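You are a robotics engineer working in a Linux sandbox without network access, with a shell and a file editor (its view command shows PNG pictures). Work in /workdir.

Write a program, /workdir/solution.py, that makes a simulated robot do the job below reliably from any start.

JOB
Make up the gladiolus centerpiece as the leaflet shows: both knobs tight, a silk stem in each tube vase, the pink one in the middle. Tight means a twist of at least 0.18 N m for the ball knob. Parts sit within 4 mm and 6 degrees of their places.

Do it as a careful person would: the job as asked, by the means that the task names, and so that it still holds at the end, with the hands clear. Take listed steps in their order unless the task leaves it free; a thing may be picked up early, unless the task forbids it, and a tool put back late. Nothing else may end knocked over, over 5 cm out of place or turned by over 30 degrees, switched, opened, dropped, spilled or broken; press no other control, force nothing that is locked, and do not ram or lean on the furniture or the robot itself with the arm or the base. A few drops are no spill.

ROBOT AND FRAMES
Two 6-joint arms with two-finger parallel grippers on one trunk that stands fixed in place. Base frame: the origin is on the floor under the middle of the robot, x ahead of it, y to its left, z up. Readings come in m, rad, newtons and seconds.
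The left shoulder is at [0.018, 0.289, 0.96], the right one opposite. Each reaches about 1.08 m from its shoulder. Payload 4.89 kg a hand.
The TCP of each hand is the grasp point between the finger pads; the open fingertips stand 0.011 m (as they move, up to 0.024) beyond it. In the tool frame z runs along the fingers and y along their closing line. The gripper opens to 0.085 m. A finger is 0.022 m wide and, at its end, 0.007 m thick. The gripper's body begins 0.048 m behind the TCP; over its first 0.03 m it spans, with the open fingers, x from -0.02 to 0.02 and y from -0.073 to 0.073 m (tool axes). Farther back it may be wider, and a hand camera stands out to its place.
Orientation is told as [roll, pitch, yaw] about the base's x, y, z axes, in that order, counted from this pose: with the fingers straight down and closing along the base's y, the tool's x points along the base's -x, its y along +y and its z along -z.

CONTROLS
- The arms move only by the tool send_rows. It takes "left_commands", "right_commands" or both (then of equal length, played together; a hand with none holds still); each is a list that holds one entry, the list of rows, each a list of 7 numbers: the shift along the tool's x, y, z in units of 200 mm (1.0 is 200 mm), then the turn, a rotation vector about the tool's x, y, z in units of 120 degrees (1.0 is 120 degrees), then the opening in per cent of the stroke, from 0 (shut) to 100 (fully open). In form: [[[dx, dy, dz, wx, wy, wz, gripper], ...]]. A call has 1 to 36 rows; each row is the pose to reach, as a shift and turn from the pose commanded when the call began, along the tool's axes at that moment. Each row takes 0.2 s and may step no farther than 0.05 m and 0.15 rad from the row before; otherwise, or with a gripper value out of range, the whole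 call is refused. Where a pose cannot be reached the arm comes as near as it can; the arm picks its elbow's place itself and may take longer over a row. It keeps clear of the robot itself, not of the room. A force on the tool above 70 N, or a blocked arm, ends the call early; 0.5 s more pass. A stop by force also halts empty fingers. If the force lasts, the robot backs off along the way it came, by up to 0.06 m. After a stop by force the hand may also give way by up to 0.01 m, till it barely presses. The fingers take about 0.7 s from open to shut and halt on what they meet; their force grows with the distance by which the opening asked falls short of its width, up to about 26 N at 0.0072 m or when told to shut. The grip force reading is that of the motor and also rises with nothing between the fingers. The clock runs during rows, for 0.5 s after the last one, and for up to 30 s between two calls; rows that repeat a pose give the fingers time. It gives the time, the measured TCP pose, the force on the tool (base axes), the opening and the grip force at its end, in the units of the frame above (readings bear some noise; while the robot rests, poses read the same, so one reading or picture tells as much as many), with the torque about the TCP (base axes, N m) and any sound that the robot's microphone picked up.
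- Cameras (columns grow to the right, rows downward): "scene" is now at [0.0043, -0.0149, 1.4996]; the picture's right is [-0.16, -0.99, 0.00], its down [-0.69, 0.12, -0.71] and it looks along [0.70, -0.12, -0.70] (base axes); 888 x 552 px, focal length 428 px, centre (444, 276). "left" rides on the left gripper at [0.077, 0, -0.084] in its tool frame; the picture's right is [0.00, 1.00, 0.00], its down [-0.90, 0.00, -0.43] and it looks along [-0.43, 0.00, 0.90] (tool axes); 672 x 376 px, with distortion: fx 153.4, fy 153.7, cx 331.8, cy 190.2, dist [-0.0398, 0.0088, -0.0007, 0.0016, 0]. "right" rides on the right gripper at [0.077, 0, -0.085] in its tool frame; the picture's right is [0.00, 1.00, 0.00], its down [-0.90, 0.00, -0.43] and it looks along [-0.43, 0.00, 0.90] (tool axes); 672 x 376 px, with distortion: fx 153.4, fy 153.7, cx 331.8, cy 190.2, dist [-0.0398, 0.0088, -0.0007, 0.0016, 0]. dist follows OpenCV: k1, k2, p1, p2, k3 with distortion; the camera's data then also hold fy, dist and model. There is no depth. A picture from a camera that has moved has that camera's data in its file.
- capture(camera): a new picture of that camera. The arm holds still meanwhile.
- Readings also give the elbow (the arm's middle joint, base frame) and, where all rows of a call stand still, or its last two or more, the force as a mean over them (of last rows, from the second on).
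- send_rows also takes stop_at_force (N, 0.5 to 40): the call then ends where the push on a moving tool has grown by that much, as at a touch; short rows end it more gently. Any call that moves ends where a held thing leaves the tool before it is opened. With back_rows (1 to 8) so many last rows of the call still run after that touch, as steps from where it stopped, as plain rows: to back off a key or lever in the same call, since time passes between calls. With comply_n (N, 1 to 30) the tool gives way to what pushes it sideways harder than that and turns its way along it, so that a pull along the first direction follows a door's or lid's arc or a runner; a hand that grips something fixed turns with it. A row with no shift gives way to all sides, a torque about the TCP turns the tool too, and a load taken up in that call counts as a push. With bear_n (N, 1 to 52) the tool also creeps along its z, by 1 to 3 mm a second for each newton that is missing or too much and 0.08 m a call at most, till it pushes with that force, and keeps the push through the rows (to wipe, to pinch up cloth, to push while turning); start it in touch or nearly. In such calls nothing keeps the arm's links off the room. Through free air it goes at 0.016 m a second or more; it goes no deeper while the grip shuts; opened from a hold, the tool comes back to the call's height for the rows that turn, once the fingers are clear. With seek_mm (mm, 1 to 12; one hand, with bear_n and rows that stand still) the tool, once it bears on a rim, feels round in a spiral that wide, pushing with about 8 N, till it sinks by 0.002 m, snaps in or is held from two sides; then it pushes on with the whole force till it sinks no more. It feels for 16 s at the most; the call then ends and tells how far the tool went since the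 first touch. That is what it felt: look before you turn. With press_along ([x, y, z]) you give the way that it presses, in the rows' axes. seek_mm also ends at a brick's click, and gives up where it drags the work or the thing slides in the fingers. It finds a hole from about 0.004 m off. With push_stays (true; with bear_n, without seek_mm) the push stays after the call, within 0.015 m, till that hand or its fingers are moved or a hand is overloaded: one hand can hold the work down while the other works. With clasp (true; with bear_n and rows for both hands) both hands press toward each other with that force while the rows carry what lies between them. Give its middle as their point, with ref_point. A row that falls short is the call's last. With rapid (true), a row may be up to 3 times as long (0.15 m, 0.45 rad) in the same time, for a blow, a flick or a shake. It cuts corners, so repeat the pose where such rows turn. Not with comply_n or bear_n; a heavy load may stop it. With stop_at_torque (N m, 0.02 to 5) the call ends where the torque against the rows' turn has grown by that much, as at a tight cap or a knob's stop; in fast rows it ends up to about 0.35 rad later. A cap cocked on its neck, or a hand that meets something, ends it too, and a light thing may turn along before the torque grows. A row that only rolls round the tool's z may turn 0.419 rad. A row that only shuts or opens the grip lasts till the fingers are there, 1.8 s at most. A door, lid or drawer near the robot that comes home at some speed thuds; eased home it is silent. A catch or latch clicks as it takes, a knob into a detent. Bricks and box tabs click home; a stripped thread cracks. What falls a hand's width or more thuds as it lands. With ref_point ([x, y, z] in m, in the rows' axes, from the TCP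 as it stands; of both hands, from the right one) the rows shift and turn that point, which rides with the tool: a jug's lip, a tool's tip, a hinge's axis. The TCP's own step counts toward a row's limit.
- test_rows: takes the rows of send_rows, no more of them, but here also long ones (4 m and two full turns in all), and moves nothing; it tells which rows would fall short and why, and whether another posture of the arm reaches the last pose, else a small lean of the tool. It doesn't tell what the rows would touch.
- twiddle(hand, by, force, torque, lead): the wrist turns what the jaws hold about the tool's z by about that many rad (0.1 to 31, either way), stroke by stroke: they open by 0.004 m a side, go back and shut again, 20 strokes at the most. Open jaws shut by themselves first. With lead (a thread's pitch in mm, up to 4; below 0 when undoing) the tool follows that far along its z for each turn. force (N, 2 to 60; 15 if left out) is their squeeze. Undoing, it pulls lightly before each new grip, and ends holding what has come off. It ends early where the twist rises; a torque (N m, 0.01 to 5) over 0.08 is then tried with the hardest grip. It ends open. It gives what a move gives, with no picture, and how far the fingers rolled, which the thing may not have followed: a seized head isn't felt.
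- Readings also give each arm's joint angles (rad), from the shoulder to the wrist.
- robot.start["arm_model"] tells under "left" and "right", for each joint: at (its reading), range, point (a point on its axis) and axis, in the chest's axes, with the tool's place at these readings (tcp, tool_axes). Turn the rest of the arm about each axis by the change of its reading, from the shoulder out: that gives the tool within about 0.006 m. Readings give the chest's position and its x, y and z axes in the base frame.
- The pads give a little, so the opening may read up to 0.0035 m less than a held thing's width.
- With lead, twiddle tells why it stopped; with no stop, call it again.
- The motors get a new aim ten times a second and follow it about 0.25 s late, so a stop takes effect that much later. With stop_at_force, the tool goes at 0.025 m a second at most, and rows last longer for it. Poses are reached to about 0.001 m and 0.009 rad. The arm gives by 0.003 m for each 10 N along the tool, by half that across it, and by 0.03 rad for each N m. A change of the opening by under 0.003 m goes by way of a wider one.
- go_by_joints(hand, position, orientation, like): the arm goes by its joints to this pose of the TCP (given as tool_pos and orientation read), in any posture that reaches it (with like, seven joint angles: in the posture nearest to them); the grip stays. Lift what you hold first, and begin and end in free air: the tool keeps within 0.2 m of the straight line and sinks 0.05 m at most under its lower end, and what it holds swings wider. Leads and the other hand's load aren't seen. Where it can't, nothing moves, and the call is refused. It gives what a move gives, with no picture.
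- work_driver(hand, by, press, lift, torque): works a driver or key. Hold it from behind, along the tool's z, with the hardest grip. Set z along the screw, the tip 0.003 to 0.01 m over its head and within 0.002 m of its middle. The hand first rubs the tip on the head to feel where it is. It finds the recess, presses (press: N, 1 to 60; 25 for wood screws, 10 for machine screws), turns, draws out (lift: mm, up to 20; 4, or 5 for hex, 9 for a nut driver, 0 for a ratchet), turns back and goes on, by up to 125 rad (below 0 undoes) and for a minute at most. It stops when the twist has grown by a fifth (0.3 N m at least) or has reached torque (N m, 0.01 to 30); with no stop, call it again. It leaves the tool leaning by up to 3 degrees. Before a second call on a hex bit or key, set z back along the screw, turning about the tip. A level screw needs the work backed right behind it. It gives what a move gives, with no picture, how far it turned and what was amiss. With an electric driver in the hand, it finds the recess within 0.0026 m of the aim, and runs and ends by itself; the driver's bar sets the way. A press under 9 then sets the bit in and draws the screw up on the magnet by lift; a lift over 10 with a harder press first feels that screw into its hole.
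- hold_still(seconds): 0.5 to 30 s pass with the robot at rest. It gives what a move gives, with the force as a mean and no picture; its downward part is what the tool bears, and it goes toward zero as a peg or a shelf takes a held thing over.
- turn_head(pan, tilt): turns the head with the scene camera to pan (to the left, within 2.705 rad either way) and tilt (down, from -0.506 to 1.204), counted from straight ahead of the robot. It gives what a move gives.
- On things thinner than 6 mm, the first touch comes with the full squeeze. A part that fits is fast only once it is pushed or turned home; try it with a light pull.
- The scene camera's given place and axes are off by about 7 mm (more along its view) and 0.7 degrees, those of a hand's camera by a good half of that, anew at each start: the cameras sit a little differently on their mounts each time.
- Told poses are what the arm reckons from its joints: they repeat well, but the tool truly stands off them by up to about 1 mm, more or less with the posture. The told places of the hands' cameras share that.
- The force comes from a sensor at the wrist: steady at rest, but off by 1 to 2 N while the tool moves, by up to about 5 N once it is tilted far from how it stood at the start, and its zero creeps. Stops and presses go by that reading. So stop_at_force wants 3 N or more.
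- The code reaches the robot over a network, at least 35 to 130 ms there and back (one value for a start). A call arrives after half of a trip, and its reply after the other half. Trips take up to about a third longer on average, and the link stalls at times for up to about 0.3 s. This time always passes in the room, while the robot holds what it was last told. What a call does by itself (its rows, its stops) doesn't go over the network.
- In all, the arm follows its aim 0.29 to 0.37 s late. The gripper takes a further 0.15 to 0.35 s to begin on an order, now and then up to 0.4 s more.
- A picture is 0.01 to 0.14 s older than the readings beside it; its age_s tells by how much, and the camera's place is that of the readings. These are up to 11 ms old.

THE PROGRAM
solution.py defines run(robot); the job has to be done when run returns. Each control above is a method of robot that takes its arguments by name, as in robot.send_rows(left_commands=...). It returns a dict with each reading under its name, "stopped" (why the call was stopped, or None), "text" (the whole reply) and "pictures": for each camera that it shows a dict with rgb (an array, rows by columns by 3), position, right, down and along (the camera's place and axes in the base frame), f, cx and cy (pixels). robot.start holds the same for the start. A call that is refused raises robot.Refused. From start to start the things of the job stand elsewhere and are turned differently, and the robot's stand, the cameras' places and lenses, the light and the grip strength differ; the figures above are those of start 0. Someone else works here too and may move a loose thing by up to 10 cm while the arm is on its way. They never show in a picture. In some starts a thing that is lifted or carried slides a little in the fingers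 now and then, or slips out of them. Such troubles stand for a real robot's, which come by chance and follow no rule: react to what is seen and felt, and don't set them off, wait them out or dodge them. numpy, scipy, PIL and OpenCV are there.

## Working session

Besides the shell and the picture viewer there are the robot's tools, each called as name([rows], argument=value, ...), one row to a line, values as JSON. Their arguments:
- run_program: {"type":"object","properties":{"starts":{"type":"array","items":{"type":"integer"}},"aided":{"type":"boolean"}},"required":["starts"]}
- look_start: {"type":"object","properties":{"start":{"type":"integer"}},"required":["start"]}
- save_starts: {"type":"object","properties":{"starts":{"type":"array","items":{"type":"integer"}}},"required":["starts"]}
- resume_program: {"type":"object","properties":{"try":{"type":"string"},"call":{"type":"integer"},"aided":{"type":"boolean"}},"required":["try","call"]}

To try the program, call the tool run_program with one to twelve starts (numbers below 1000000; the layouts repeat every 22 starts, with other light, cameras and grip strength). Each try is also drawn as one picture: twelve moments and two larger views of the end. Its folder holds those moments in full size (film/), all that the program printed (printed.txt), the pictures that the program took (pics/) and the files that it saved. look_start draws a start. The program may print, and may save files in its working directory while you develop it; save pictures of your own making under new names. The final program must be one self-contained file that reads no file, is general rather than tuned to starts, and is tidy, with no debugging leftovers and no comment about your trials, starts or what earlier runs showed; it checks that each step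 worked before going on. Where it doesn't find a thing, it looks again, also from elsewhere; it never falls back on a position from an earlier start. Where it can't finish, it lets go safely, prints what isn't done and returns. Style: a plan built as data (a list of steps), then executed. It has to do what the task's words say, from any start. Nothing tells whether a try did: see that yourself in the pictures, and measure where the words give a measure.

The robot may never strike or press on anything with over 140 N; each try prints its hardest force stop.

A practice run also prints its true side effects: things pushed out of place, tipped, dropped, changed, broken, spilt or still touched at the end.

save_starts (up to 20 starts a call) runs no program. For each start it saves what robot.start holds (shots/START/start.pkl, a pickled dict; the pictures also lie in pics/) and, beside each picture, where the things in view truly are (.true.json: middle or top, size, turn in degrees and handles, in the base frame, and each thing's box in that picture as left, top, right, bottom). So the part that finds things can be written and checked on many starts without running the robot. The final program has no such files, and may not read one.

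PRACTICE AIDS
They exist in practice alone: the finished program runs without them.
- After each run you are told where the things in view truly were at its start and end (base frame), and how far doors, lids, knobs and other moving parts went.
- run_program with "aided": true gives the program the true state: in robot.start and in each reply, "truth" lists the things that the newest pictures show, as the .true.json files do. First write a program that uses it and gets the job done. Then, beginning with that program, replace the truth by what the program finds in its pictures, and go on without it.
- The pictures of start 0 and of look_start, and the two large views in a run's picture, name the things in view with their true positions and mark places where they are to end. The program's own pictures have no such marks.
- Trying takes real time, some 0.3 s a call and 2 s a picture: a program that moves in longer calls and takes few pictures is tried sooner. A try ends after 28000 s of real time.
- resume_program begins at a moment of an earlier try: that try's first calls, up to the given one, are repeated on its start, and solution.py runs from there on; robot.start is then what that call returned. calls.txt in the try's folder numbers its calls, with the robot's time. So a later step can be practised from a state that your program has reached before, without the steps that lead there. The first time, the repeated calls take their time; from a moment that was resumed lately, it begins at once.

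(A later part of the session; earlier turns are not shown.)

```bash
cd /workdir && wc -l src/*.py && ls
```

```text
  119 src/a_head.py
   52 src/b_view.py
  217 src/c_fit.py
   33 src/d_hand.py
  156 src/e_arm.py
  192 src/f_kinds.py
   62 src/g_find.py
  225 src/h_bench.py
  319 src/i_plan.py
  528 src/j_job.py
   79 src/z_dev.py
 1982 total
__pycache__
dev.py
devcam.py
e1.py
e10.py
e11.py
e12.py
e13.py
e14.py
e2.py
e3.py
e4.py
e5.py
e6.py
e7.py
e8.py
e9.py
explib.txt
mk.sh
pics
runs
shots
solution.py
src
src_030
start0
sub.py
t1.py
t10.py
t11.py
t12.py
t13.py
t2.py
t20.py
t21.py
t22.py
t23.py
t24.py
t25.py
t3.py
t30.py
t31.py
t32.py
t33.py
t34.py
t35.py
t36.py
t37.py
t38.py
t39.py
t4.py
t40.py
t41.py
t42.py
t43.py
t44.py
t5.py
t6.py
t7.py
t8.py
t9.py
t_list.py
truth.py
v
x_drop.py
```

```bash
cd /workdir && cat src/a_head.py src/b_view.py src/c_fit.py src/d_hand.py
```

```text
"""Assembles the gladiolus centerpiece: rail, two knobs, three tube vases, three stems."""
import itertools
from dataclasses import dataclass, field, replace
from functools import cached_property

import cv2
import numpy as np
from scipy import ndimage
from scipy.spatial.transform import Rotation

# The bench and the parts, in metres.
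TABLE, BENCH_FRONT = 0.74, 0.6
BOARD_LENGTH = 0.27
BASE_WIDTH, BASE_TOP, SOCKET_DEPTH = 0.085, 0.026, 0.014
RAIL_WIDTH, RAIL_THICKNESS = 0.046, 0.012
HOLDER_LENGTH, HOLDER_WIDTH, HOLDER_TOP, HOLDER_FLOOR = 0.19, 0.06, 0.026, 0.006
HOLES, HOLDER_HOLES, HOLE_RADIUS = (-0.07, 0.0, 0.07), (-0.065, 0.0, 0.065), 0.013
POSTS, POST_RADIUS, COLLAR_RADIUS, STUD_RADIUS = (-0.118, 0.118), 0.005, 0.008, 0.003
COLLAR_TOP, STUD_TOP = 0.108, 0.128
RAIL_TOP = COLLAR_TOP + RAIL_THICKNESS
KNOB_RADIUS, KNOB_CENTRE, KNOB_FOOT = 0.013, 0.020, 0.009
TUBE_RADIUS, TUBE_LENGTH = 0.0125, 0.145
STEM_RADIUS, STEM_LENGTH, STALK_LENGTH, BLOOM_RADIUS, STEM_REST = 0.0039, 0.358, 0.158, 0.034, 0.037
SHEET_WIDTH, SHEET_LEAN, SHEET_TOP = 0.42, 0.134, 0.265

X, Y, Z = np.eye(3)
TOOL_DOWN = np.diag([-1.0, 1.0, -1.0])


class Failed(Exception):
    """A step did not work out."""


# ---------------------------------------------------------------- poses (4 x 4 matrices)

def pose(position=(0, 0, 0), axes=np.eye(3)):
    matrix = np.eye(4)
    matrix[:3, :3], matrix[:3, 3] = axes, position
    return matrix


def turn(vector):
    return Rotation.from_rotvec(np.asarray(vector, float)).as_matrix()


def turn_vector(axes):
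    return Rotation.from_matrix(axes[:3, :3]).as_rotvec()


def flat(x, y, yaw=0.0, z=TABLE):
    return pose((x, y, z), turn(Z * yaw))


def nudge(six):
    """The pose for a shift and a rotation vector."""
    return pose(six[:3], turn(six[3:]))


def shifted(frame, shift):
    return pose(frame[:3, 3] + shift, frame[:3, :3])


def inverse(frame):
    return pose(-frame[:3, :3].T @ frame[:3, 3], frame[:3, :3].T)


def tidy(frame):
    """The pose freed of rounding errors."""
    return pose(frame[:3, 3], Rotation.from_matrix(frame[:3, :3]).as_matrix())


def apply(frame, points):
    return np.asarray(points, float) @ frame[:3, :3].T + frame[:3, 3]


def carried(frames, points):
    """The points as they lie in each of many poses."""
    return points @ np.swapaxes(frames[..., :3, :3], -1, -2) + frames[..., None, :3, 3]


def spun(angle):
    return pose(axes=turn(Z * angle))


def displacement(first, second):
    """How far two poses are apart, a turn counting as at a lever of 0.13 m."""
    return norm((first - second)[:3, 3]) + 0.13 * norm(turn_vector(inverse(first) @ second))


def yaw_of(frame):
    return bearing(frame[:3, 0])


def heading(angle):
    return np.stack([np.cos(angle), np.sin(angle), np.zeros_like(angle)], -1)


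def bearing(vector):
    return np.arctan2(vector[..., 1], vector[..., 0])


def wrap(angle):
    return (angle + np.pi) % (2 * np.pi) - np.pi


def norm(vectors):
    return np.linalg.norm(vectors, axis=-1)


def unit(vectors):
    return vectors / np.maximum(norm(vectors), 1e-12)[..., None]


def along(origin, axis):
    """A pose at origin whose z is the given axis, turned as little as can be."""
    side = np.cross(Z, axis)
    return pose(origin, turn(unit(side) * np.arctan2(norm(side), axis[2])))


# ---------------------------------------------------------------- pictures

class View:
    """A picture with its camera. All views of one camera share `mount`, the error of its told place."""

    def __init__(self, picture, mount):
        self.rgb = cv2.GaussianBlur(picture['rgb'].astype(np.float32), (0, 0), 0.6)
        axes = np.array([picture['right'], picture['down'], picture['along']], float).T
        self.told = pose(picture['position'], Rotation.from_matrix(axes).as_matrix())
        self.focal = np.array([picture['f'], picture.get('fy', picture['f'])])
        self.centre = np.array([picture['cx'], picture['cy']])
        self.lens = np.array(picture.get('dist', np.zeros(5)), float)
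        self.mount = mount
        self.free = np.ones(self.rgb.shape[:2], np.float32)
        self.tool = None

    @property
    def frame(self):
        return self.told @ nudge(self.mount)

    @property
    def eye(self):
        return self.frame[:3, 3]

    def project(self, points):
        local = apply(inverse(self.frame), points)
        x, y = np.moveaxis(local[..., :2] / np.maximum(local[..., 2:], 1e-3), -1, 0)
        k1, k2, p1, p2, k3 = self.lens
        r = x * x + y * y
        gain = 1 + r * (k1 + r * (k2 + r * k3))
        bent = np.stack([x * gain + 2 * p1 * x * y + p2 * (r + 2 * x * x),
                         y * gain + 2 * p2 * x * y + p1 * (r + 2 * y * y)], -1)
        return np.clip(bent * self.focal + self.centre, -3000, 3000)

    def sample(self, pixels, image=None):
        """The image's values at an array of pixels of any shape."""
        image = self.rgb if image is None else image
        spots = np.asarray(pixels, np.float32).reshape(-1, 2)
        padded = np.pad(spots, ((0, 1024 - len(spots) % 1024), (0, 0))).reshape(-1, 1024, 2)
        values = cv2.remap(image, padded, None, cv2.INTER_LINEAR).reshape((-1,) + image.shape[2:])
        return values[:len(spots)].reshape(np.shape(pixels)[:-1] + image.shape[2:])

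    def shows(self, pixels):
        return self.sample(pixels, self.free) > 0.99

    def hide(self, points, margin=2):
        """Marks the hull of these points as hidden."""
        hull = cv2.convexHull(np.round(self.project(points)).astype(np.int32))
        cv2.fillConvexPoly(self.free, hull, 0)
        cv2.polylines(self.free, [hull], True, 0, 2 * margin + 1)


# ---------------------------------------------------------------- outlines of the parts
# An outline lists edge points in the part's frame: point (3), tangent (3), outward direction (3), sort of edge.

RIM, WOOD, BRASS, GOLD, GLASS, LEAF = range(6)


def edges(points, tangent, outward, sort):
    return np.column_stack(np.broadcast_arrays(points, tangent, outward) + (np.full(len(points), sort),))


def ring(x, z, radius, count, sort=RIM):
    spokes = heading(np.arange(count) * 2 * np.pi / count)
    return edges((x, 0, z) + radius * spokes, np.cross(Z, spokes), spokes, sort)


def board(length, width, top, holes):
    lengthwise = np.linspace(-0.48, 0.48, 40)[:, None] * length * X
    crosswise = np.linspace(-0.42, 0.42, 10)[:, None] * width * Y
    return np.vstack([edges(lengthwise + (0, s * width / 2, top), X, s * Y, WOOD) for s in (-1, 1)]
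                     + [edges(crosswise + (s * length / 2, 0, top), Y, s * X, WOOD) for s in (-1, 1)]
                     + [ring(x, top, HOLE_RADIUS, 28) for x in holes])


def cylinder(eye, x, low, high, radius, count, sort):
    """The two sides of a cylinder along z as they show from eye."""
    toward = (eye - (x, 0, 0)) * (1, 1, 0)
    if norm(toward) < 1.3 * radius:
        return np.zeros((0, 10))
    axis = (x, 0, 0) + np.linspace(low, high, count)[:, None] * Z
    spokes = heading(bearing(toward) + np.arccos(radius / norm(toward)) * np.array([-1, 1]))
    return np.vstack([edges(axis + radius * spoke, Z, spoke, sort) for spoke in spokes])


def base_outline(eye):
    posts = [cylinder(eye, x, BASE_TOP + 0.012, COLLAR_TOP - 0.014, POST_RADIUS, 12, BRASS) for x in POSTS]
    return np.vstack([board(BOARD_LENGTH, BASE_WIDTH, BASE_TOP, HOLES)] + posts)


def rail_outline(eye):
    return np.vstack([board(BOARD_LENGTH, RAIL_WIDTH, RAIL_THICKNESS, HOLES)]
                     + [ring(x, RAIL_THICKNESS, 0.0034, 12) for x in POSTS])


def stand_outline(eye):
    top = board(BOARD_LENGTH, RAIL_WIDTH, RAIL_TOP, HOLES)
    return np.vstack([top, base_outline(eye)[::2]])


def holder_outline(eye):
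    return board(HOLDER_LENGTH, HOLDER_WIDTH, HOLDER_TOP, HOLDER_HOLES)


def knob_outline(eye):
    centre = KNOB_CENTRE * Z
    share = KNOB_RADIUS / norm(eye - centre)
    circle = ring(0, KNOB_RADIUS * share, KNOB_RADIUS * np.sqrt(1 - share ** 2), 36)
    points, tangent, outward = (circle[:, k:k + 3] @ along(centre, unit(eye - centre))[:3, :3].T for k in (0, 3, 6))
    ball = edges(centre + points, tangent, outward, GOLD)
    rim = ring(0, 0, KNOB_FOOT, 28, GOLD)
    rim = rim[(((eye - rim[:, :3]) * (rim[:, 6:9] + 0.3 * Z)).sum(1) > 0) != (eye[2] < 0)]
    foot = np.vstack([rim, cylinder(eye, 0, 0.002, 0.004, KNOB_FOOT - 0.001, 2, GOLD)])

    def passes(model, point):
        return norm(np.cross(point - eye, unit(model[:, :3] - eye)))

    return np.vstack([ball[passes(ball, 0.004 * Z) > KNOB_FOOT], foot[passes(foot, centre) > KNOB_RADIUS + 0.001]])


def tube_outline(eye):
    foot, mouth = (ring(0, z, TUBE_RADIUS, 48, GLASS) for z in (0, TUBE_LENGTH))
    ends = []
    for rim, outward in ((foot, -Z), (mouth, Z)):
        sight = eye - rim[:, :3]
        rim = rim[((sight * rim[:, 6:9]).sum(1) > 0) != (sight @ outward > 0)]
        ends.append(edges(rim[:, :3], rim[:, 3:6], rim[:, 6:9] + outward, GLASS))
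    return np.vstack([cylinder(eye, 0, 0.004, TUBE_LENGTH - 0.004, TUBE_RADIUS, 24, GLASS)] + ends)


def stem_outline(eye):
    across = heading(bearing(eye) + np.pi / 2)
    foot = edges(STEM_RADIUS * np.linspace(-0.3, 0.3, 8)[:, None] * across, across, -Z, LEAF)
    return np.vstack([cylinder(eye, 0, 0.008, STALK_LENGTH - 0.01, STEM_RADIUS, 30, LEAF), foot])


def sheet_points(across, up):
    """Points on a leaflet's leaning sheet, given in shares of its width and height."""
    across, up = np.broadcast_arrays(across, up)
    return np.column_stack([SHEET_LEAN * up.ravel(), SHEET_WIDTH * across.ravel(), SHEET_TOP * up.ravel()])


def leaflet_outline(eye):
    sides = [edges(sheet_points(s / 2, np.linspace(0.05, 0.9, 20)), (SHEET_LEAN, 0, SHEET_TOP), s * Y, WOOD) for s in (-1, 1)]
    return np.vstack(sides + [edges(sheet_points(np.linspace(-0.48, 0.48, 40), 0), Y, -X, WOOD)])


# ---------------------------------------------------------------- fitting outlines to pictures

def edge_strength(colours, sorts):
    """How much each step of the inside-to-outside colour profiles looks like its sort of edge."""
    red, green, blue = np.moveaxis(colours + 4, -1, 0)
    light = (red + green + blue) / 3
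    level = light.max(axis=1, keepdims=True)
    brighter = np.gradient(light, axis=1) / level
    yellower = np.gradient((red - blue) / (red + blue), axis=1)
    redder, bluer = (np.gradient(channel, axis=1) / channel.max(axis=1, keepdims=True) for channel in (red, blue))
    less_green = np.maximum(np.gradient(red - green, axis=1), 0) / level
    change = np.sqrt((np.gradient(colours, axis=1) ** 2).mean(-1)) / level
    strengths = [brighter, np.hypot(change, 1.5 * yellower), np.hypot(change, yellower), bluer, redder,
                 np.sqrt(2 * less_green * change)]
    return np.choose(sorts[:, None].astype(int), strengths)


class Match:
    """The edges of one picture that lie within `reach` pixels of a part's outline."""

    def __init__(self, view, frame, kind, others, reach):
        eye = apply(inverse(frame), view.eye)
        model = kind.outline(eye)
        points = model[:, :3]
        pixels, ahead, out = view.project(apply(frame, [points, points + 1e-4 * model[:, 3:6], points + 1e-4 * model[:, 6:9]]))
        normals = unit((ahead - pixels)[:, ::-1] * (1, -1))
        normals *= np.sign(((out - pixels) * normals).sum(1))[:, None]
        steps = np.arange(-reach - 1, reach + 1.01, 0.5)
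        lines = pixels[:, None] + steps[:, None] * normals[:, None]
        hidden = kind.body.hides(eye, points, own=True) | others.hides(view.eye, apply(frame, points))
        shown = view.shows(lines).all(1) & ~hidden
        self.view, self.looked_for = view, int(shown.sum())
        strength = edge_strength(view.sample(lines), model[:, 9])
        inner = strength[:, 1:-1]
        peaks = (inner > strength[:, :-2]) & (inner >= strength[:, 2:])
        liking = np.sqrt(np.maximum(inner, 0)) * np.exp(-0.5 * (steps[1:-1] / reach) ** 2)
        best = np.argmax(liking * peaks, 1)
        rows = np.arange(len(best))
        before, peak, after = (strength[rows, best + k] for k in range(3))
        offsets = steps[best + 1] + 0.25 * (before - after) / np.minimum(before - 2 * peak + after, -1e-9)
        found = shown & peaks[rows, best] & (peak > 0.012)
        self.points, self.normals = points[found], normals[found]
        self.pixels = pixels[found] + offsets[found, None] * self.normals
        self.weights = np.minimum(peak[found] / 0.04, 1.0)

    def misses(self, frame):
        return ((self.view.project(apply(frame, self.points)) - self.pixels) * self.normals).sum(1)


@dataclass(eq=False)
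class Fit:
    """A part's pose as fitted to some pictures.

    `freedom` maps the coordinates of the part's frame, or of the `pivot` pose, to how far they may be off.
    """
    kind: 'Kind'
    frame: np.ndarray
    views: list
    freedom: dict
    others: 'Solids'
    pivot: np.ndarray = None
    matches: list = field(default_factory=list)

    def misses(self):
        return np.concatenate([match.misses(self.frame) for match in self.matches])

    @property
    def looked_for(self):
        return sum(match.looked_for for match in self.matches)

    @property
    def agreement(self):
        """The share of the outline in sight that lies on a clear edge."""
        trust = np.concatenate([match.weights for match in self.matches])
        return np.sqrt(trust[abs(self.misses()) < 0.8]).sum() / (self.looked_for + 4)


def adjust(fits, reaches=(5, 4, 3, 2, 1.5), mounts=()):
    """Moves the fits' poses, and the given (mount, spread) pairs, till the outlines lie on the edges."""
    spreads = np.array([s for f in fits for s in f.freedom.values()] + [s for _, six in mounts for s in six])
    pivots = [f.frame if f.pivot is None else f.pivot for f in fits]
    starts = [inverse(pivot) @ f.frame for f, pivot in zip(fits, pivots)]
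    values = np.concatenate([np.zeros(len(spreads) - 6 * len(mounts))] + [mount for mount, _ in mounts])

    def place(vector):
        rest = iter(vector)
        for fit, pivot, start in zip(fits, pivots, starts):
            six = np.zeros(6)
            six[list(fit.freedom)] = [next(rest) for _ in fit.freedom]
            fit.frame = pivot @ nudge(six) @ start
        for mount, _ in mounts:
            mount[:] = [next(rest) for _ in mount]

    def misses(vector):
        place(vector)
        return np.concatenate([f.misses() for f in fits])

    for reach in reaches:
        for fit in fits:
            fit.matches = [Match(view, fit.frame, fit.kind, fit.others, reach) for view in fit.views]
        trust = np.concatenate([m.weights for f in fits for m in f.matches])
        here = misses(values)
        slopes = np.column_stack([(misses(values + 1e-5 * step) - here) / 1e-5 for step in np.eye(len(values))])
        change = np.zeros(len(values))
        for scale in np.geomspace(reach, max(0.35, 0.15 * reach), 6):
            weighted = slopes.T * trust / (1 + ((here + slopes @ change) / scale) ** 2) ** 2
            change = -np.linalg.solve(weighted @ slopes + np.diag(spreads ** -2.0), weighted @ here + values / spreads ** 2)
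        values = values + change
        place(values)
    return fits[0]


def refit(fit, reach=7):
    """The fit adjusted to the nearest edges, unless some within `reach` pixels suit it clearly better."""
    near, far = (adjust([replace(fit)], (*first, 3, 2, 1.5)) for first in ((3,), (reach, 0.7 * reach, 4)))
    return far if far.agreement > near.agreement + 0.12 else near


HAND_MOUNT = (0.004,) * 3 + (0.007,) * 3
HEAD_MOUNT = (0.007,) * 3 + (0.012,) * 3


# ---------------------------------------------------------------- the hand's shape (tool frame)

def fingertip(width):
    """How far the fingertips stand beyond the TCP at this opening."""
    return 0.024 - 0.94 * (0.0568 - np.sqrt(0.057 ** 2 - (width / 2 - 0.005) ** 2))


def corners(xs, ys, zs):
    return np.array(list(itertools.product(xs, ys, zs)))


def hand_hulls(width):
    """Convex pieces that cover what the hand's own camera sees of it."""
    half, tip = width / 2, fingertip(width)
    hulls = [corners((-0.02, 0.02), (-0.04, 0.04), (-0.048, -0.07))]
    for side in (-1, 1):
        joint = corners((-0.018, 0.018), side * (half + np.array([-0.001, 0.03])), (tip - 0.04, tip - 0.056))
        hulls.append(corners((-0.011, 0.011), side * (half + np.array([0, 0.012])), (tip, tip - 0.045)))
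        hulls.append(np.vstack([joint, corners((-0.02, 0.02), (side * 0.006, side * 0.073), (-0.075,))]))
    return hulls


def hand_balls(width):
    """Rows of centre and radius of balls that cover the hand."""
    half, tip = width / 2, fingertip(width)
    finger = [(x, half + 0.006, tip - back, 0.006) for x in (-0.005, 0.005) for back in (0.006, 0.018, 0.032)]
    linkage = [(0, half + 0.015, tip - 0.052, 0.016), (0, 0.05, -0.072, 0.022), (0, 0.019, -0.068, 0.023)]
    side = np.array(finger + linkage)
    middle = [(0, 0, z, 0.045) for z in (-0.115, -0.16, -0.21)]
    fittings = [(0.083, 0, -0.1, 0.026), (0.05, 0, -0.11, 0.02), (-0.038, 0, -0.104, 0.028)]
    return np.vstack([side, side * (1, -1, 1, 1), middle, fittings])
```

```bash
cd /workdir && cat src/e_arm.py src/f_kinds.py src/g_find.py
```

```text
# ---------------------------------------------------------------- arms

UPPER_ARM, FOREARM, WRIST_OFFSET, WRIST_LINK, TOOL_LENGTH, LINK_RADIUS = 0.425, 0.392, 0.134, 0.1, 0.242, 0.06
STROKE = 0.085


def tool_axes(yaw=0.0, pitch=0.0, roll=0.0):
    """Fingers down and turned by yaw; then swung away from the camera's side by pitch and sideways by roll."""
    return Rotation.from_euler('ZYX', [yaw, -pitch, roll]).as_matrix() @ TOOL_DOWN


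def blend(start, end, count):
    """Evenly spaced poses on the shortest way from start (left out) to end."""
    shares = np.arange(1, count + 1)[:, None] / count
    frames = np.tile(start, (count, 1, 1))
    frames[:, :3, 3] += shares * (end - start)[:3, 3]
    frames[:, :3, :3] = start[:3, :3] @ turn(shares * turn_vector(inverse(start) @ end))
    return frames


def trace(waypoints, pace=0.04, swing=0.13):
    """The poses, one to a row, that lead from the first waypoint through the others."""
    legs = []
    for start, end in zip(waypoints, waypoints[1:]):
        size = max(norm((end - start)[:3, 3]) / pace, norm(turn_vector(inverse(start) @ end)) / swing)
        legs.append(blend(start, end, int(size) + 1))
    return np.concatenate(legs)


class Link:
    """The line to the robot, with its newest readings."""

    def __init__(self, robot):
        self.robot, self.readings = robot, dict(robot.start)

    def call(self, control, **arguments):
        try:
            reply = getattr(self.robot, control)(**arguments)
        except self.robot.Refused as refusal:
            raise Failed(f'{control} was refused: {refusal}') from refusal
        self.readings.update(reply)
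        return reply

    def view(self, camera, mount):
        return View(self.call('capture', camera=camera)['pictures'][camera], mount)


class Arm:
    """One arm with its hand and its camera."""

    def __init__(self, link, side):
        self.link, self.side = link, side
        self.inward = 1 if side == 'right' else -1
        start = link.robot.start
        self.root = np.add(start['arm_model'][side]['point'][0], start['chest position'])
        self.mount = np.zeros(6)
        self.camera = inverse(self.frame) @ View(start['pictures'][side], self.mount).told
        self.opening = STROKE
        self.aim = self.frame
        self.home = pose((0.45, -0.63 * self.inward, 1.15), tool_axes())
        self.load = self.as_gripped = None

    def read(self, name):
        return self.link.readings[f'{self.side}_{name}']

    @property
    def frame(self):
        return pose(self.read('tool_pos'), Rotation.from_euler('xyz', self.read('orientation')).as_matrix() @ TOOL_DOWN)

    @property
    def width(self):
        return self.read('grip_width')

    @property
    def force(self):
        return np.array(self.read('force'))

    @property
    def balls(self):
        """Balls that cover the hand and its load, in the tool frame."""
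        if self.load is None:
            return hand_balls(self.opening)
        balls = self.load.kind.body.balls
        return np.vstack([hand_balls(self.width), np.column_stack([apply(self.load.local, balls[:, :3]), balls[:, 3]])])

    def posture(self, frames):
        """For tool poses: how far they are inside the arm's range (m), the last joint, and elbow and wrist points."""
        tool_x, tool_z = frames[..., :3, 0], frames[..., :3, 2]
        wrist = frames[..., :3, 3] - TOOL_LENGTH * tool_z - self.root
        aside = np.arcsin(WRIST_OFFSET / np.maximum(norm(wrist[..., :2]), WRIST_OFFSET))
        azimuth = np.arctan2(wrist[..., 1], wrist[..., 0]) - self.inward * aside
        forward = np.stack([np.cos(azimuth), np.sin(azimuth), 0 * azimuth], -1)
        leftward = np.cross(Z, forward)
        link = np.cross(tool_z, leftward)
        squareness, link = norm(link), unit(link)
        knuckle = wrist - WRIST_LINK * link
        ahead, above = (knuckle * forward).sum(-1), knuckle[..., 2]
        span = np.hypot(ahead, above)
        lift = np.arccos(np.clip((span ** 2 + UPPER_ARM ** 2 - FOREARM ** 2) / (2 * span * UPPER_ARM), -1, 1))
        lift = (lift + np.arctan2(above, ahead))[..., None]
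        elbow = UPPER_ARM * (np.cos(lift) * forward + np.sin(lift) * Z)
        roll = np.arctan2((np.cross(tool_x, link) * tool_z).sum(-1), -(tool_x * link).sum(-1))
        slack = np.minimum.reduce([UPPER_ARM + FOREARM - 0.008 - span, span - 0.25, 0.2 * (2.95 - abs(roll)),
                                   0.2 * (squareness - 0.35), 0.2 * ((link * forward).sum(-1) + 0.2)])
        forearm_end = knuckle - self.inward * WRIST_OFFSET * leftward
        return slack, roll, np.stack([(elbow + 2 * forearm_end) / 3, forearm_end, knuckle, wrist], -2) + self.root

    def send(self, frames, opening=None, **options):
        """Plays the poses as rows. Tells whether a force or torque stopped them."""
        self.opening = self.opening if opening is None else opening
        grip = float(np.clip(100 * self.opening / STROKE, 0, 100))
        for first in range(0, len(frames), 36):
            steps = inverse(self.aim) @ np.array(frames[first:first + 36])
            turns = Rotation.from_matrix(steps[:, :3, :3]).as_rotvec()
            rows = np.column_stack([steps[:, :3, 3] / 0.2, turns / np.radians(120), np.full(len(steps), grip)])
            reply = self.link.call('send_rows', **{f'{self.side}_commands': [rows.tolist()]}, **options)
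            stopped = bool(reply['stopped']) or 'out of reach' in reply['text']
            self.aim = self.frame if stopped else tidy(frames[first + len(steps) - 1])
            if self.load is not None and ('left the tool' in reply['text'] or self.width < 0.003):
                name, self.load = self.load.kind.name, None
                raise Failed(f'the {name} has slipped out of the {self.side} hand')
            if stopped:
                return True
        return False

    def move(self, *waypoints, pace=0.04, swing=0.13, rest=2, **options):
        legs = [list(trace(leg, pace, swing)) for leg in zip((self.aim,) + waypoints, waypoints)]
        return self.send([frame for leg in legs for frame in leg + leg[-1:] * rest], **options)

    def ease(self, goal, force=15, rest=2):
        """Goes to a nearby pose, but stops where something pushes back with this force. Tells whether it stopped."""
        return self.move(goal, pace=0.004, rest=rest, stop_at_force=force)

    def settle(self, goal):
        """Goes to a nearby pose as exactly as the arm can. Tells whether the way was free."""
        for _ in range(4):
            if self.ease(goal):
                return False
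            if displacement(goal, self.frame) < 0.0009:
                break
            self.aim = blend(self.aim, self.frame, 3)[1]
        return True

    def grip(self, opening):
        self.send([self.aim] * 2, opening)

    def look(self):
        """A picture with the hand masked out. Its place is reckoned from the tool's, so that the two agree."""
        view = self.link.view(self.side, self.mount)
        view.tool = pose(self.read('tool_pos'), view.told[:3, :3] @ self.camera[:3, :3].T)
        view.told = view.tool @ self.camera
        for hull in hand_hulls(self.width):
            view.hide(apply(view.tool, hull), 4)
        return view


# ---------------------------------------------------------------- solids

def block(length, width, low, high, x=0.0):
    return pose((x, 0, (low + high) / 2)), (length / 2, width / 2, (high - low) / 2), 0.0


def rod(radius, low, high, x=0.0):
    return pose((x, 0, (low + high) / 2)), (radius, radius, (high - low) / 2), radius


class Solids:
    """Boxes whose upright edges may be rounded, each given as (pose, half sizes, radius)."""

    def __init__(self, pieces):
        self.pieces = list(pieces)
        self.inward = np.array([inverse(frame) for frame, _, _ in self.pieces]).reshape(-1, 4, 4)
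        self.half = np.array([half for _, half, _ in self.pieces]).reshape(-1, 3)
        self.radius = np.array([radius for _, _, radius in self.pieces])

    def local(self, points):
        turned = np.asarray(points) @ self.inward[:, :3, :3].reshape(-1, 3).T
        return turned.reshape(np.shape(points)[:-1] + self.half.shape) + self.inward[:, :3, 3]

    def distance(self, points):
        """How far each point is from the nearest solid; about zero or less inside one."""
        x, y, z = np.moveaxis(abs(self.local(points)) - self.half, -1, 0)
        beside = np.hypot(np.maximum(x + self.radius, 0), np.maximum(y + self.radius, 0)) - self.radius
        return np.hypot(np.maximum(beside, 0), np.maximum(z, 0)).min(-1, initial=1.0)

    def hides(self, eye, points, own=False):
        """Which points lie in or behind a solid; a part's own solid does not hide the points on it."""
        start, ends = self.local(eye), self.local(points)
        sight = np.where(ends == start, 1e-9, ends - start)
        near, far = np.sort([(side * self.half - start) / sight for side in (-1, 1)], 0)
        crossed = np.maximum(near.max(-1), 0) < np.minimum(far.min(-1), 1)
        on_it = (abs(ends) < self.half + 0.0015).all(-1)
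        return (crossed & ~(on_it & own)).any(-1)

    @cached_property
    def balls(self):
        """Rows of centre and radius that fill the solids."""
        rows = []
        for frame, half, _ in self.pieces:
            radius = min(half)
            spans = [np.linspace(radius - h, h - radius, 1 + int(np.ceil((h - radius) / max(radius, 0.009)))) for h in half]
            rows += [(*centre, radius) for centre in apply(frame, corners(*spans))]
        return np.array(rows)


# ---------------------------------------------------------------- what marks a part in a picture

@dataclass(frozen=True)
class Cue:
    """A way in which a spot differs from its surroundings: a mix of log red, green and blue."""
    mix: tuple
    surroundings: float
    level: float


DARK = Cue((-0.33, -0.33, -0.33), 0.07, 0.35)
PALE = Cue((-1, 0, 1), 0.25, 0.12)
WHITE = Cue((-1, 0, 1), 0.7, 0.3)
GOLDEN = Cue((0.5, 0.5, -1), 0.09, 0.35)
GREEN = Cue((-1, 1, 0), 0.11, 0.13)
STALK = Cue((-1, 1.3, -0.3), 0.03, 0.15)
PETAL = Cue((0, -1, 1), 0.25, 0.15)


def board_marks(length, width, top, holes, pale=1.0):
    hollows = [ring(x, top, 0.006, 4)[:, :3] for x in holes]
    face = corners(np.linspace(-0.45, 0.45, 14) * length, (-0.018, 0.018), (top,))
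    between = corners(holes[-1] * np.array([-1.33, -0.5, 0.5, 1.33]), (-0.006, 0.006), (top,))
    beside = corners(np.linspace(-0.4, 0.4, 5) * length, np.array([-1, 1]) * (width / 2 + 0.01), (top,))
    return [(DARK, 1.0, np.vstack(hollows)), (DARK, -0.5, face), (DARK, -0.5, between),
            (PALE, 0.5 * pale, face), (PALE, -0.3 * pale, beside)]


def axis_points(*heights):
    return corners((0,), (0,), heights)


def ball_marks(height):
    return [(GOLDEN, 1.0, ring(0, height, 0.007, 6)[:, :3]), (GOLDEN, -1.0, ring(0, height, 0.024, 12)[:, :3])]


POST_MARKS = [(GOLDEN, 0.6, corners(POSTS, (0,), (0.05, 0.085)))]
BASE_MARKS = board_marks(BOARD_LENGTH, BASE_WIDTH, BASE_TOP, HOLES) + POST_MARKS
RAIL_MARKS = board_marks(BOARD_LENGTH, RAIL_WIDTH, RAIL_THICKNESS, HOLES)
STAND_MARKS = board_marks(BOARD_LENGTH, RAIL_WIDTH, RAIL_TOP, HOLES) + POST_MARKS
HOLDER_MARKS = board_marks(HOLDER_LENGTH, HOLDER_WIDTH, HOLDER_TOP, HOLDER_HOLES, pale=0)
KNOB_MARKS = ball_marks(KNOB_CENTRE)
TUBE_MARKS = [(GREEN, 1.0, np.vstack([ring(0, z, 0.005, 3)[:, :3] for z in (0.005, 0.04, 0.07, 0.1, 0.14)])),
              (GREEN, -0.2, axis_points(-0.03, 0.18))]
LYING_TUBE_MARKS = [(GREEN, 1.0, corners((0,), (-0.006, 0.006), np.linspace(0.005, 0.14, 7))),
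                    (GREEN, -0.3, axis_points(-0.02, 0.165))]
STEM_MARKS = [(STALK, 1.0, axis_points(*np.linspace(0.005, 0.15, 12))), (STALK, -0.3, axis_points(-0.012, -0.02)),
              (PETAL, 0.5, corners((0,), (-0.012, 0.012), np.linspace(0.175, 0.27, 5)))]
LEAFLET_MARKS = [(WHITE, 1.0, sheet_points(np.linspace(-0.47, 0.47, 9), np.array([[0.03], [0.3]]))),
                 (WHITE, -0.5, sheet_points(np.linspace(-0.47, 0.47, 9), 0) - 0.015 * X),
                 (WHITE, -0.5, sheet_points(np.array([-0.54, 0.54]), 0.03))]


# ---------------------------------------------------------------- kinds of things

@dataclass(eq=False)
class Rest:
    """A way to rest on the bench, told from a level frame at `height` above it.

    The part may have any of the `poses` in that frame and shows `marks` there. `freedom` is how far it may be off from a
    first guess; `play` is what more it may be off by, which takes several pictures to tell.
    """
    height: float
    poses: np.ndarray
    marks: list
    yaws: np.ndarray
    freedom: dict
    play: dict

    def at(self, x, y, yaw=0.0):
        return flat(x, y, yaw, TABLE + self.height)

    def under(self, frame):
        """The level frame that goes with this pose of the part."""
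        x, y, z = (frame @ inverse(self.poses[0]))[:3, 3]
        return flat(x, y, bearing(frame[:3, 1]) - np.pi / 2, z)


def standing(marks, yaws=(0,), height=0.0, play=()):
    freedom = {0: 0.02, 1: 0.02} | ({2: 0.0003, 5: 0.2} if len(yaws) > 1 else {})
    return Rest(height, pose()[None], marks, np.radians(yaws), freedom, dict(play))


def sloping(middle, tilt):
    """The pose that puts the point `middle` up a part's axis at the origin, with the axis rising by tilt along x."""
    return pose(axes=turn(Y * (np.pi / 2 - tilt))) @ pose(-middle * Z)


def lying(marks, yaws, middle, height, tilt=0.0, play=()):
    frame = sloping(middle, tilt)
    rest = standing([(cue, weight, apply(frame, points)) for cue, weight, points in marks], yaws, height, play)
    return replace(rest, poses=frame[None])


def tumbled(ground):
    """A knob that has fallen over rests on its ball, with its foot on the ground or in the air."""
    poses = [spun(yaw) @ sloping(KNOB_CENTRE, tilt) for tilt in (0.2, -0.5, -1.1) for yaw in np.radians(range(0, 360, 30))]
    rest = standing(ball_marks(0), FULL_TURN[::2], ground + KNOB_RADIUS)
    return replace(rest, poses=np.array(poses), freedom=rest.freedom | {4: 0.2, 5: 0.5})


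@dataclass(eq=False)
class Kind:
    """Its rests are the usual ones, the likeliest first; its perches are where it may come to lie on other things."""
    name: str
    outline: object
    body: Solids
    rests: list
    perches: list = ()
    enough: float = 0.35
    sure: float = 0.55


HALF_TURN, FULL_TURN, PROPPED = range(0, 180, 3), range(0, 360, 3), {2: 0.012, 4: 0.12}
BASE_BODY = [block(BOARD_LENGTH, BASE_WIDTH, 0, BASE_TOP)] + [rod(COLLAR_RADIUS, BASE_TOP, STUD_TOP, x) for x in POSTS]
SHEET = pose(sheet_points(0, 0.5)[0] + 0.01 * X, turn(Y * np.arctan2(SHEET_LEAN, SHEET_TOP)))

BASE = Kind('base', base_outline, Solids(BASE_BODY), [standing(BASE_MARKS, HALF_TURN)])
STAND = Kind('stand', stand_outline, Solids(BASE_BODY + [block(BOARD_LENGTH, RAIL_WIDTH, COLLAR_TOP, RAIL_TOP)]),
             [standing(STAND_MARKS, HALF_TURN)], enough=0.27)
HOLDER = Kind('tube holder', holder_outline, Solids([block(HOLDER_LENGTH, HOLDER_WIDTH, 0, HOLDER_TOP)]),
              [standing(HOLDER_MARKS, HALF_TURN)], enough=0.45)
RAIL = Kind('rail', rail_outline, Solids([block(BOARD_LENGTH, RAIL_WIDTH, 0, RAIL_THICKNESS)]),
            [standing(RAIL_MARKS, HALF_TURN)],
            [standing(RAIL_MARKS, HALF_TURN, height, PROPPED | {3: 0.3}) for height in (0.012, BASE_TOP)])
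KNOB = Kind('knob', knob_outline, Solids([rod(KNOB_RADIUS, 0, KNOB_CENTRE + KNOB_RADIUS)]),
            [standing(KNOB_MARKS), tumbled(0)], [standing(KNOB_MARKS, height=BASE_TOP), tumbled(BASE_TOP)],
            enough=0.3, sure=0.5)
TUBE = Kind('tube vase', tube_outline, Solids([rod(TUBE_RADIUS, 0, TUBE_LENGTH)]),
            [standing(TUBE_MARKS), lying(LYING_TUBE_MARKS, FULL_TURN[::2], TUBE_LENGTH / 2, TUBE_RADIUS)],
            [lying(LYING_TUBE_MARKS, FULL_TURN[::2], TUBE_LENGTH / 2, height, tilt, PROPPED)
             for height, tilt in ((0.038, 0), (0.028, 0.22), (0.045, 0.5), (0.06, 0.9), (0.072, 1.25))], enough=0.3)
STEM = Kind('stem', stem_outline, Solids([rod(STEM_RADIUS, 0, STEM_LENGTH), rod(BLOOM_RADIUS, STALK_LENGTH, 0.295)]),
            [lying(STEM_MARKS, FULL_TURN, STALK_LENGTH, STEM_REST),
             lying(STEM_MARKS, FULL_TURN, STALK_LENGTH, 0.026, 0.14, {2: 0.004, 4: 0.03})],
            [lying(STEM_MARKS, FULL_TURN, STALK_LENGTH, height, tilt, PROPPED)
             for height in np.arange(0.03, 0.16, 0.025) for tilt in np.arange(-0.6, 0.9, 0.2)
             if min(height - 0.158 * np.sin(tilt), height + 0.2 * np.sin(tilt)) > -0.01])
LEAFLET = Kind('leaflet', leaflet_outline,
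               Solids([(SHEET, (0.012, SHEET_WIDTH / 2, 0.15), 0.0), block(0.17, SHEET_WIDTH, 0, 0.03, 0.1)]),
               [standing(LEAFLET_MARKS, range(-15, 16, 3))], enough=0.27)


# ---------------------------------------------------------------- searching pictures

CELL = 0.003


def level_grid(low, high):
    xs, ys = (np.arange(a, b, CELL) for a, b in zip(low, high))
    return np.stack(np.broadcast_arrays(xs[:, None], ys, TABLE), -1)


class Search:
    """Maps of a stretch of the bench, drawn from some pictures, in which parts are looked for by their marks."""
    UNSEEN = 0.3

    def __init__(self, views, low, high):
        self.views, self.low, self.high = views, np.array(low[:2]), np.array(high[:2])
        self.grid = level_grid(self.low - 0.25, self.high + 0.25)
        self.maps, self.found = {}, {}

    def contrast(self, view, cue, height):
        """The cue's strength in a level plane as one picture shows it, and how sharply it does so."""
        points = self.grid + height * Z
        pixels = view.project(points)
        shown = view.shows(pixels)
        values = 100 * np.log(view.sample(pixels) + 8) @ cue.mix
        values = np.where(shown, values - np.median(values[shown]) if shown.any() else 0, 0)
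        window = int(cue.surroundings / CELL) | 1
        around = cv2.medianBlur(np.clip(values + 128.5, 0, 255).astype(np.uint8), window) - 128.0
        sharpness = view.focal[0] / (norm(points - view.eye) + 0.15)
        return np.clip((values - around) / (100 * cue.level), 0, 1), shown * sharpness

    def strength(self, cue, height):
        key = cue, round(height / 0.004)
        if key not in self.maps:
            values, weights = np.moveaxis([self.contrast(view, cue, height) for view in self.views], 1, 0)
            self.maps[key] = (((values * weights).sum(0) + self.UNSEEN) / (weights.sum(0) + 1)).astype(np.float32)
        return self.maps[key]

    def scores(self, rest, frame, shape=(1, 1)):
        """How well a part's marks show about this level frame, and at so many cells from there along x and y."""
        total = np.zeros(shape, np.float32)
        last = np.subtract(self.grid.shape[:2], shape)
        for cue, weight, points in rest.marks:
            points = apply(frame, points) - self.grid[0, 0]
            cells = np.clip(np.round(points[:, :2] / CELL).astype(int), 0, last)
            for (i, j), height in zip(cells, points[:, 2]):
                total += np.float32(weight / len(points)) * self.strength(cue, height)[i:i + shape[0], j:j + shape[1]]
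        return total / sum(max(weight, 0) for _, weight, _ in rest.marks)

    def candidates(self, rest, count=30):
        """The likeliest level frames of a part that rests in this way, the best first."""
        if rest not in self.found:
            shape = tuple(((self.high - self.low) / CELL).astype(int) + 1)
            frames = [rest.at(*self.low, yaw) for yaw in rest.yaws]
            scores = np.array([self.scores(rest, frame, shape) for frame in frames])
            best = scores.max(0)
            peaks = np.argwhere(best == ndimage.maximum_filter(best, 9))
            peaks = peaks[np.argsort(-best[tuple(peaks.T)])[:count]]
            self.found[rest] = [shifted(frames[scores[:, i, j].argmax()], (i * CELL, j * CELL, 0)) for i, j in peaks]
        return self.found[rest]
```

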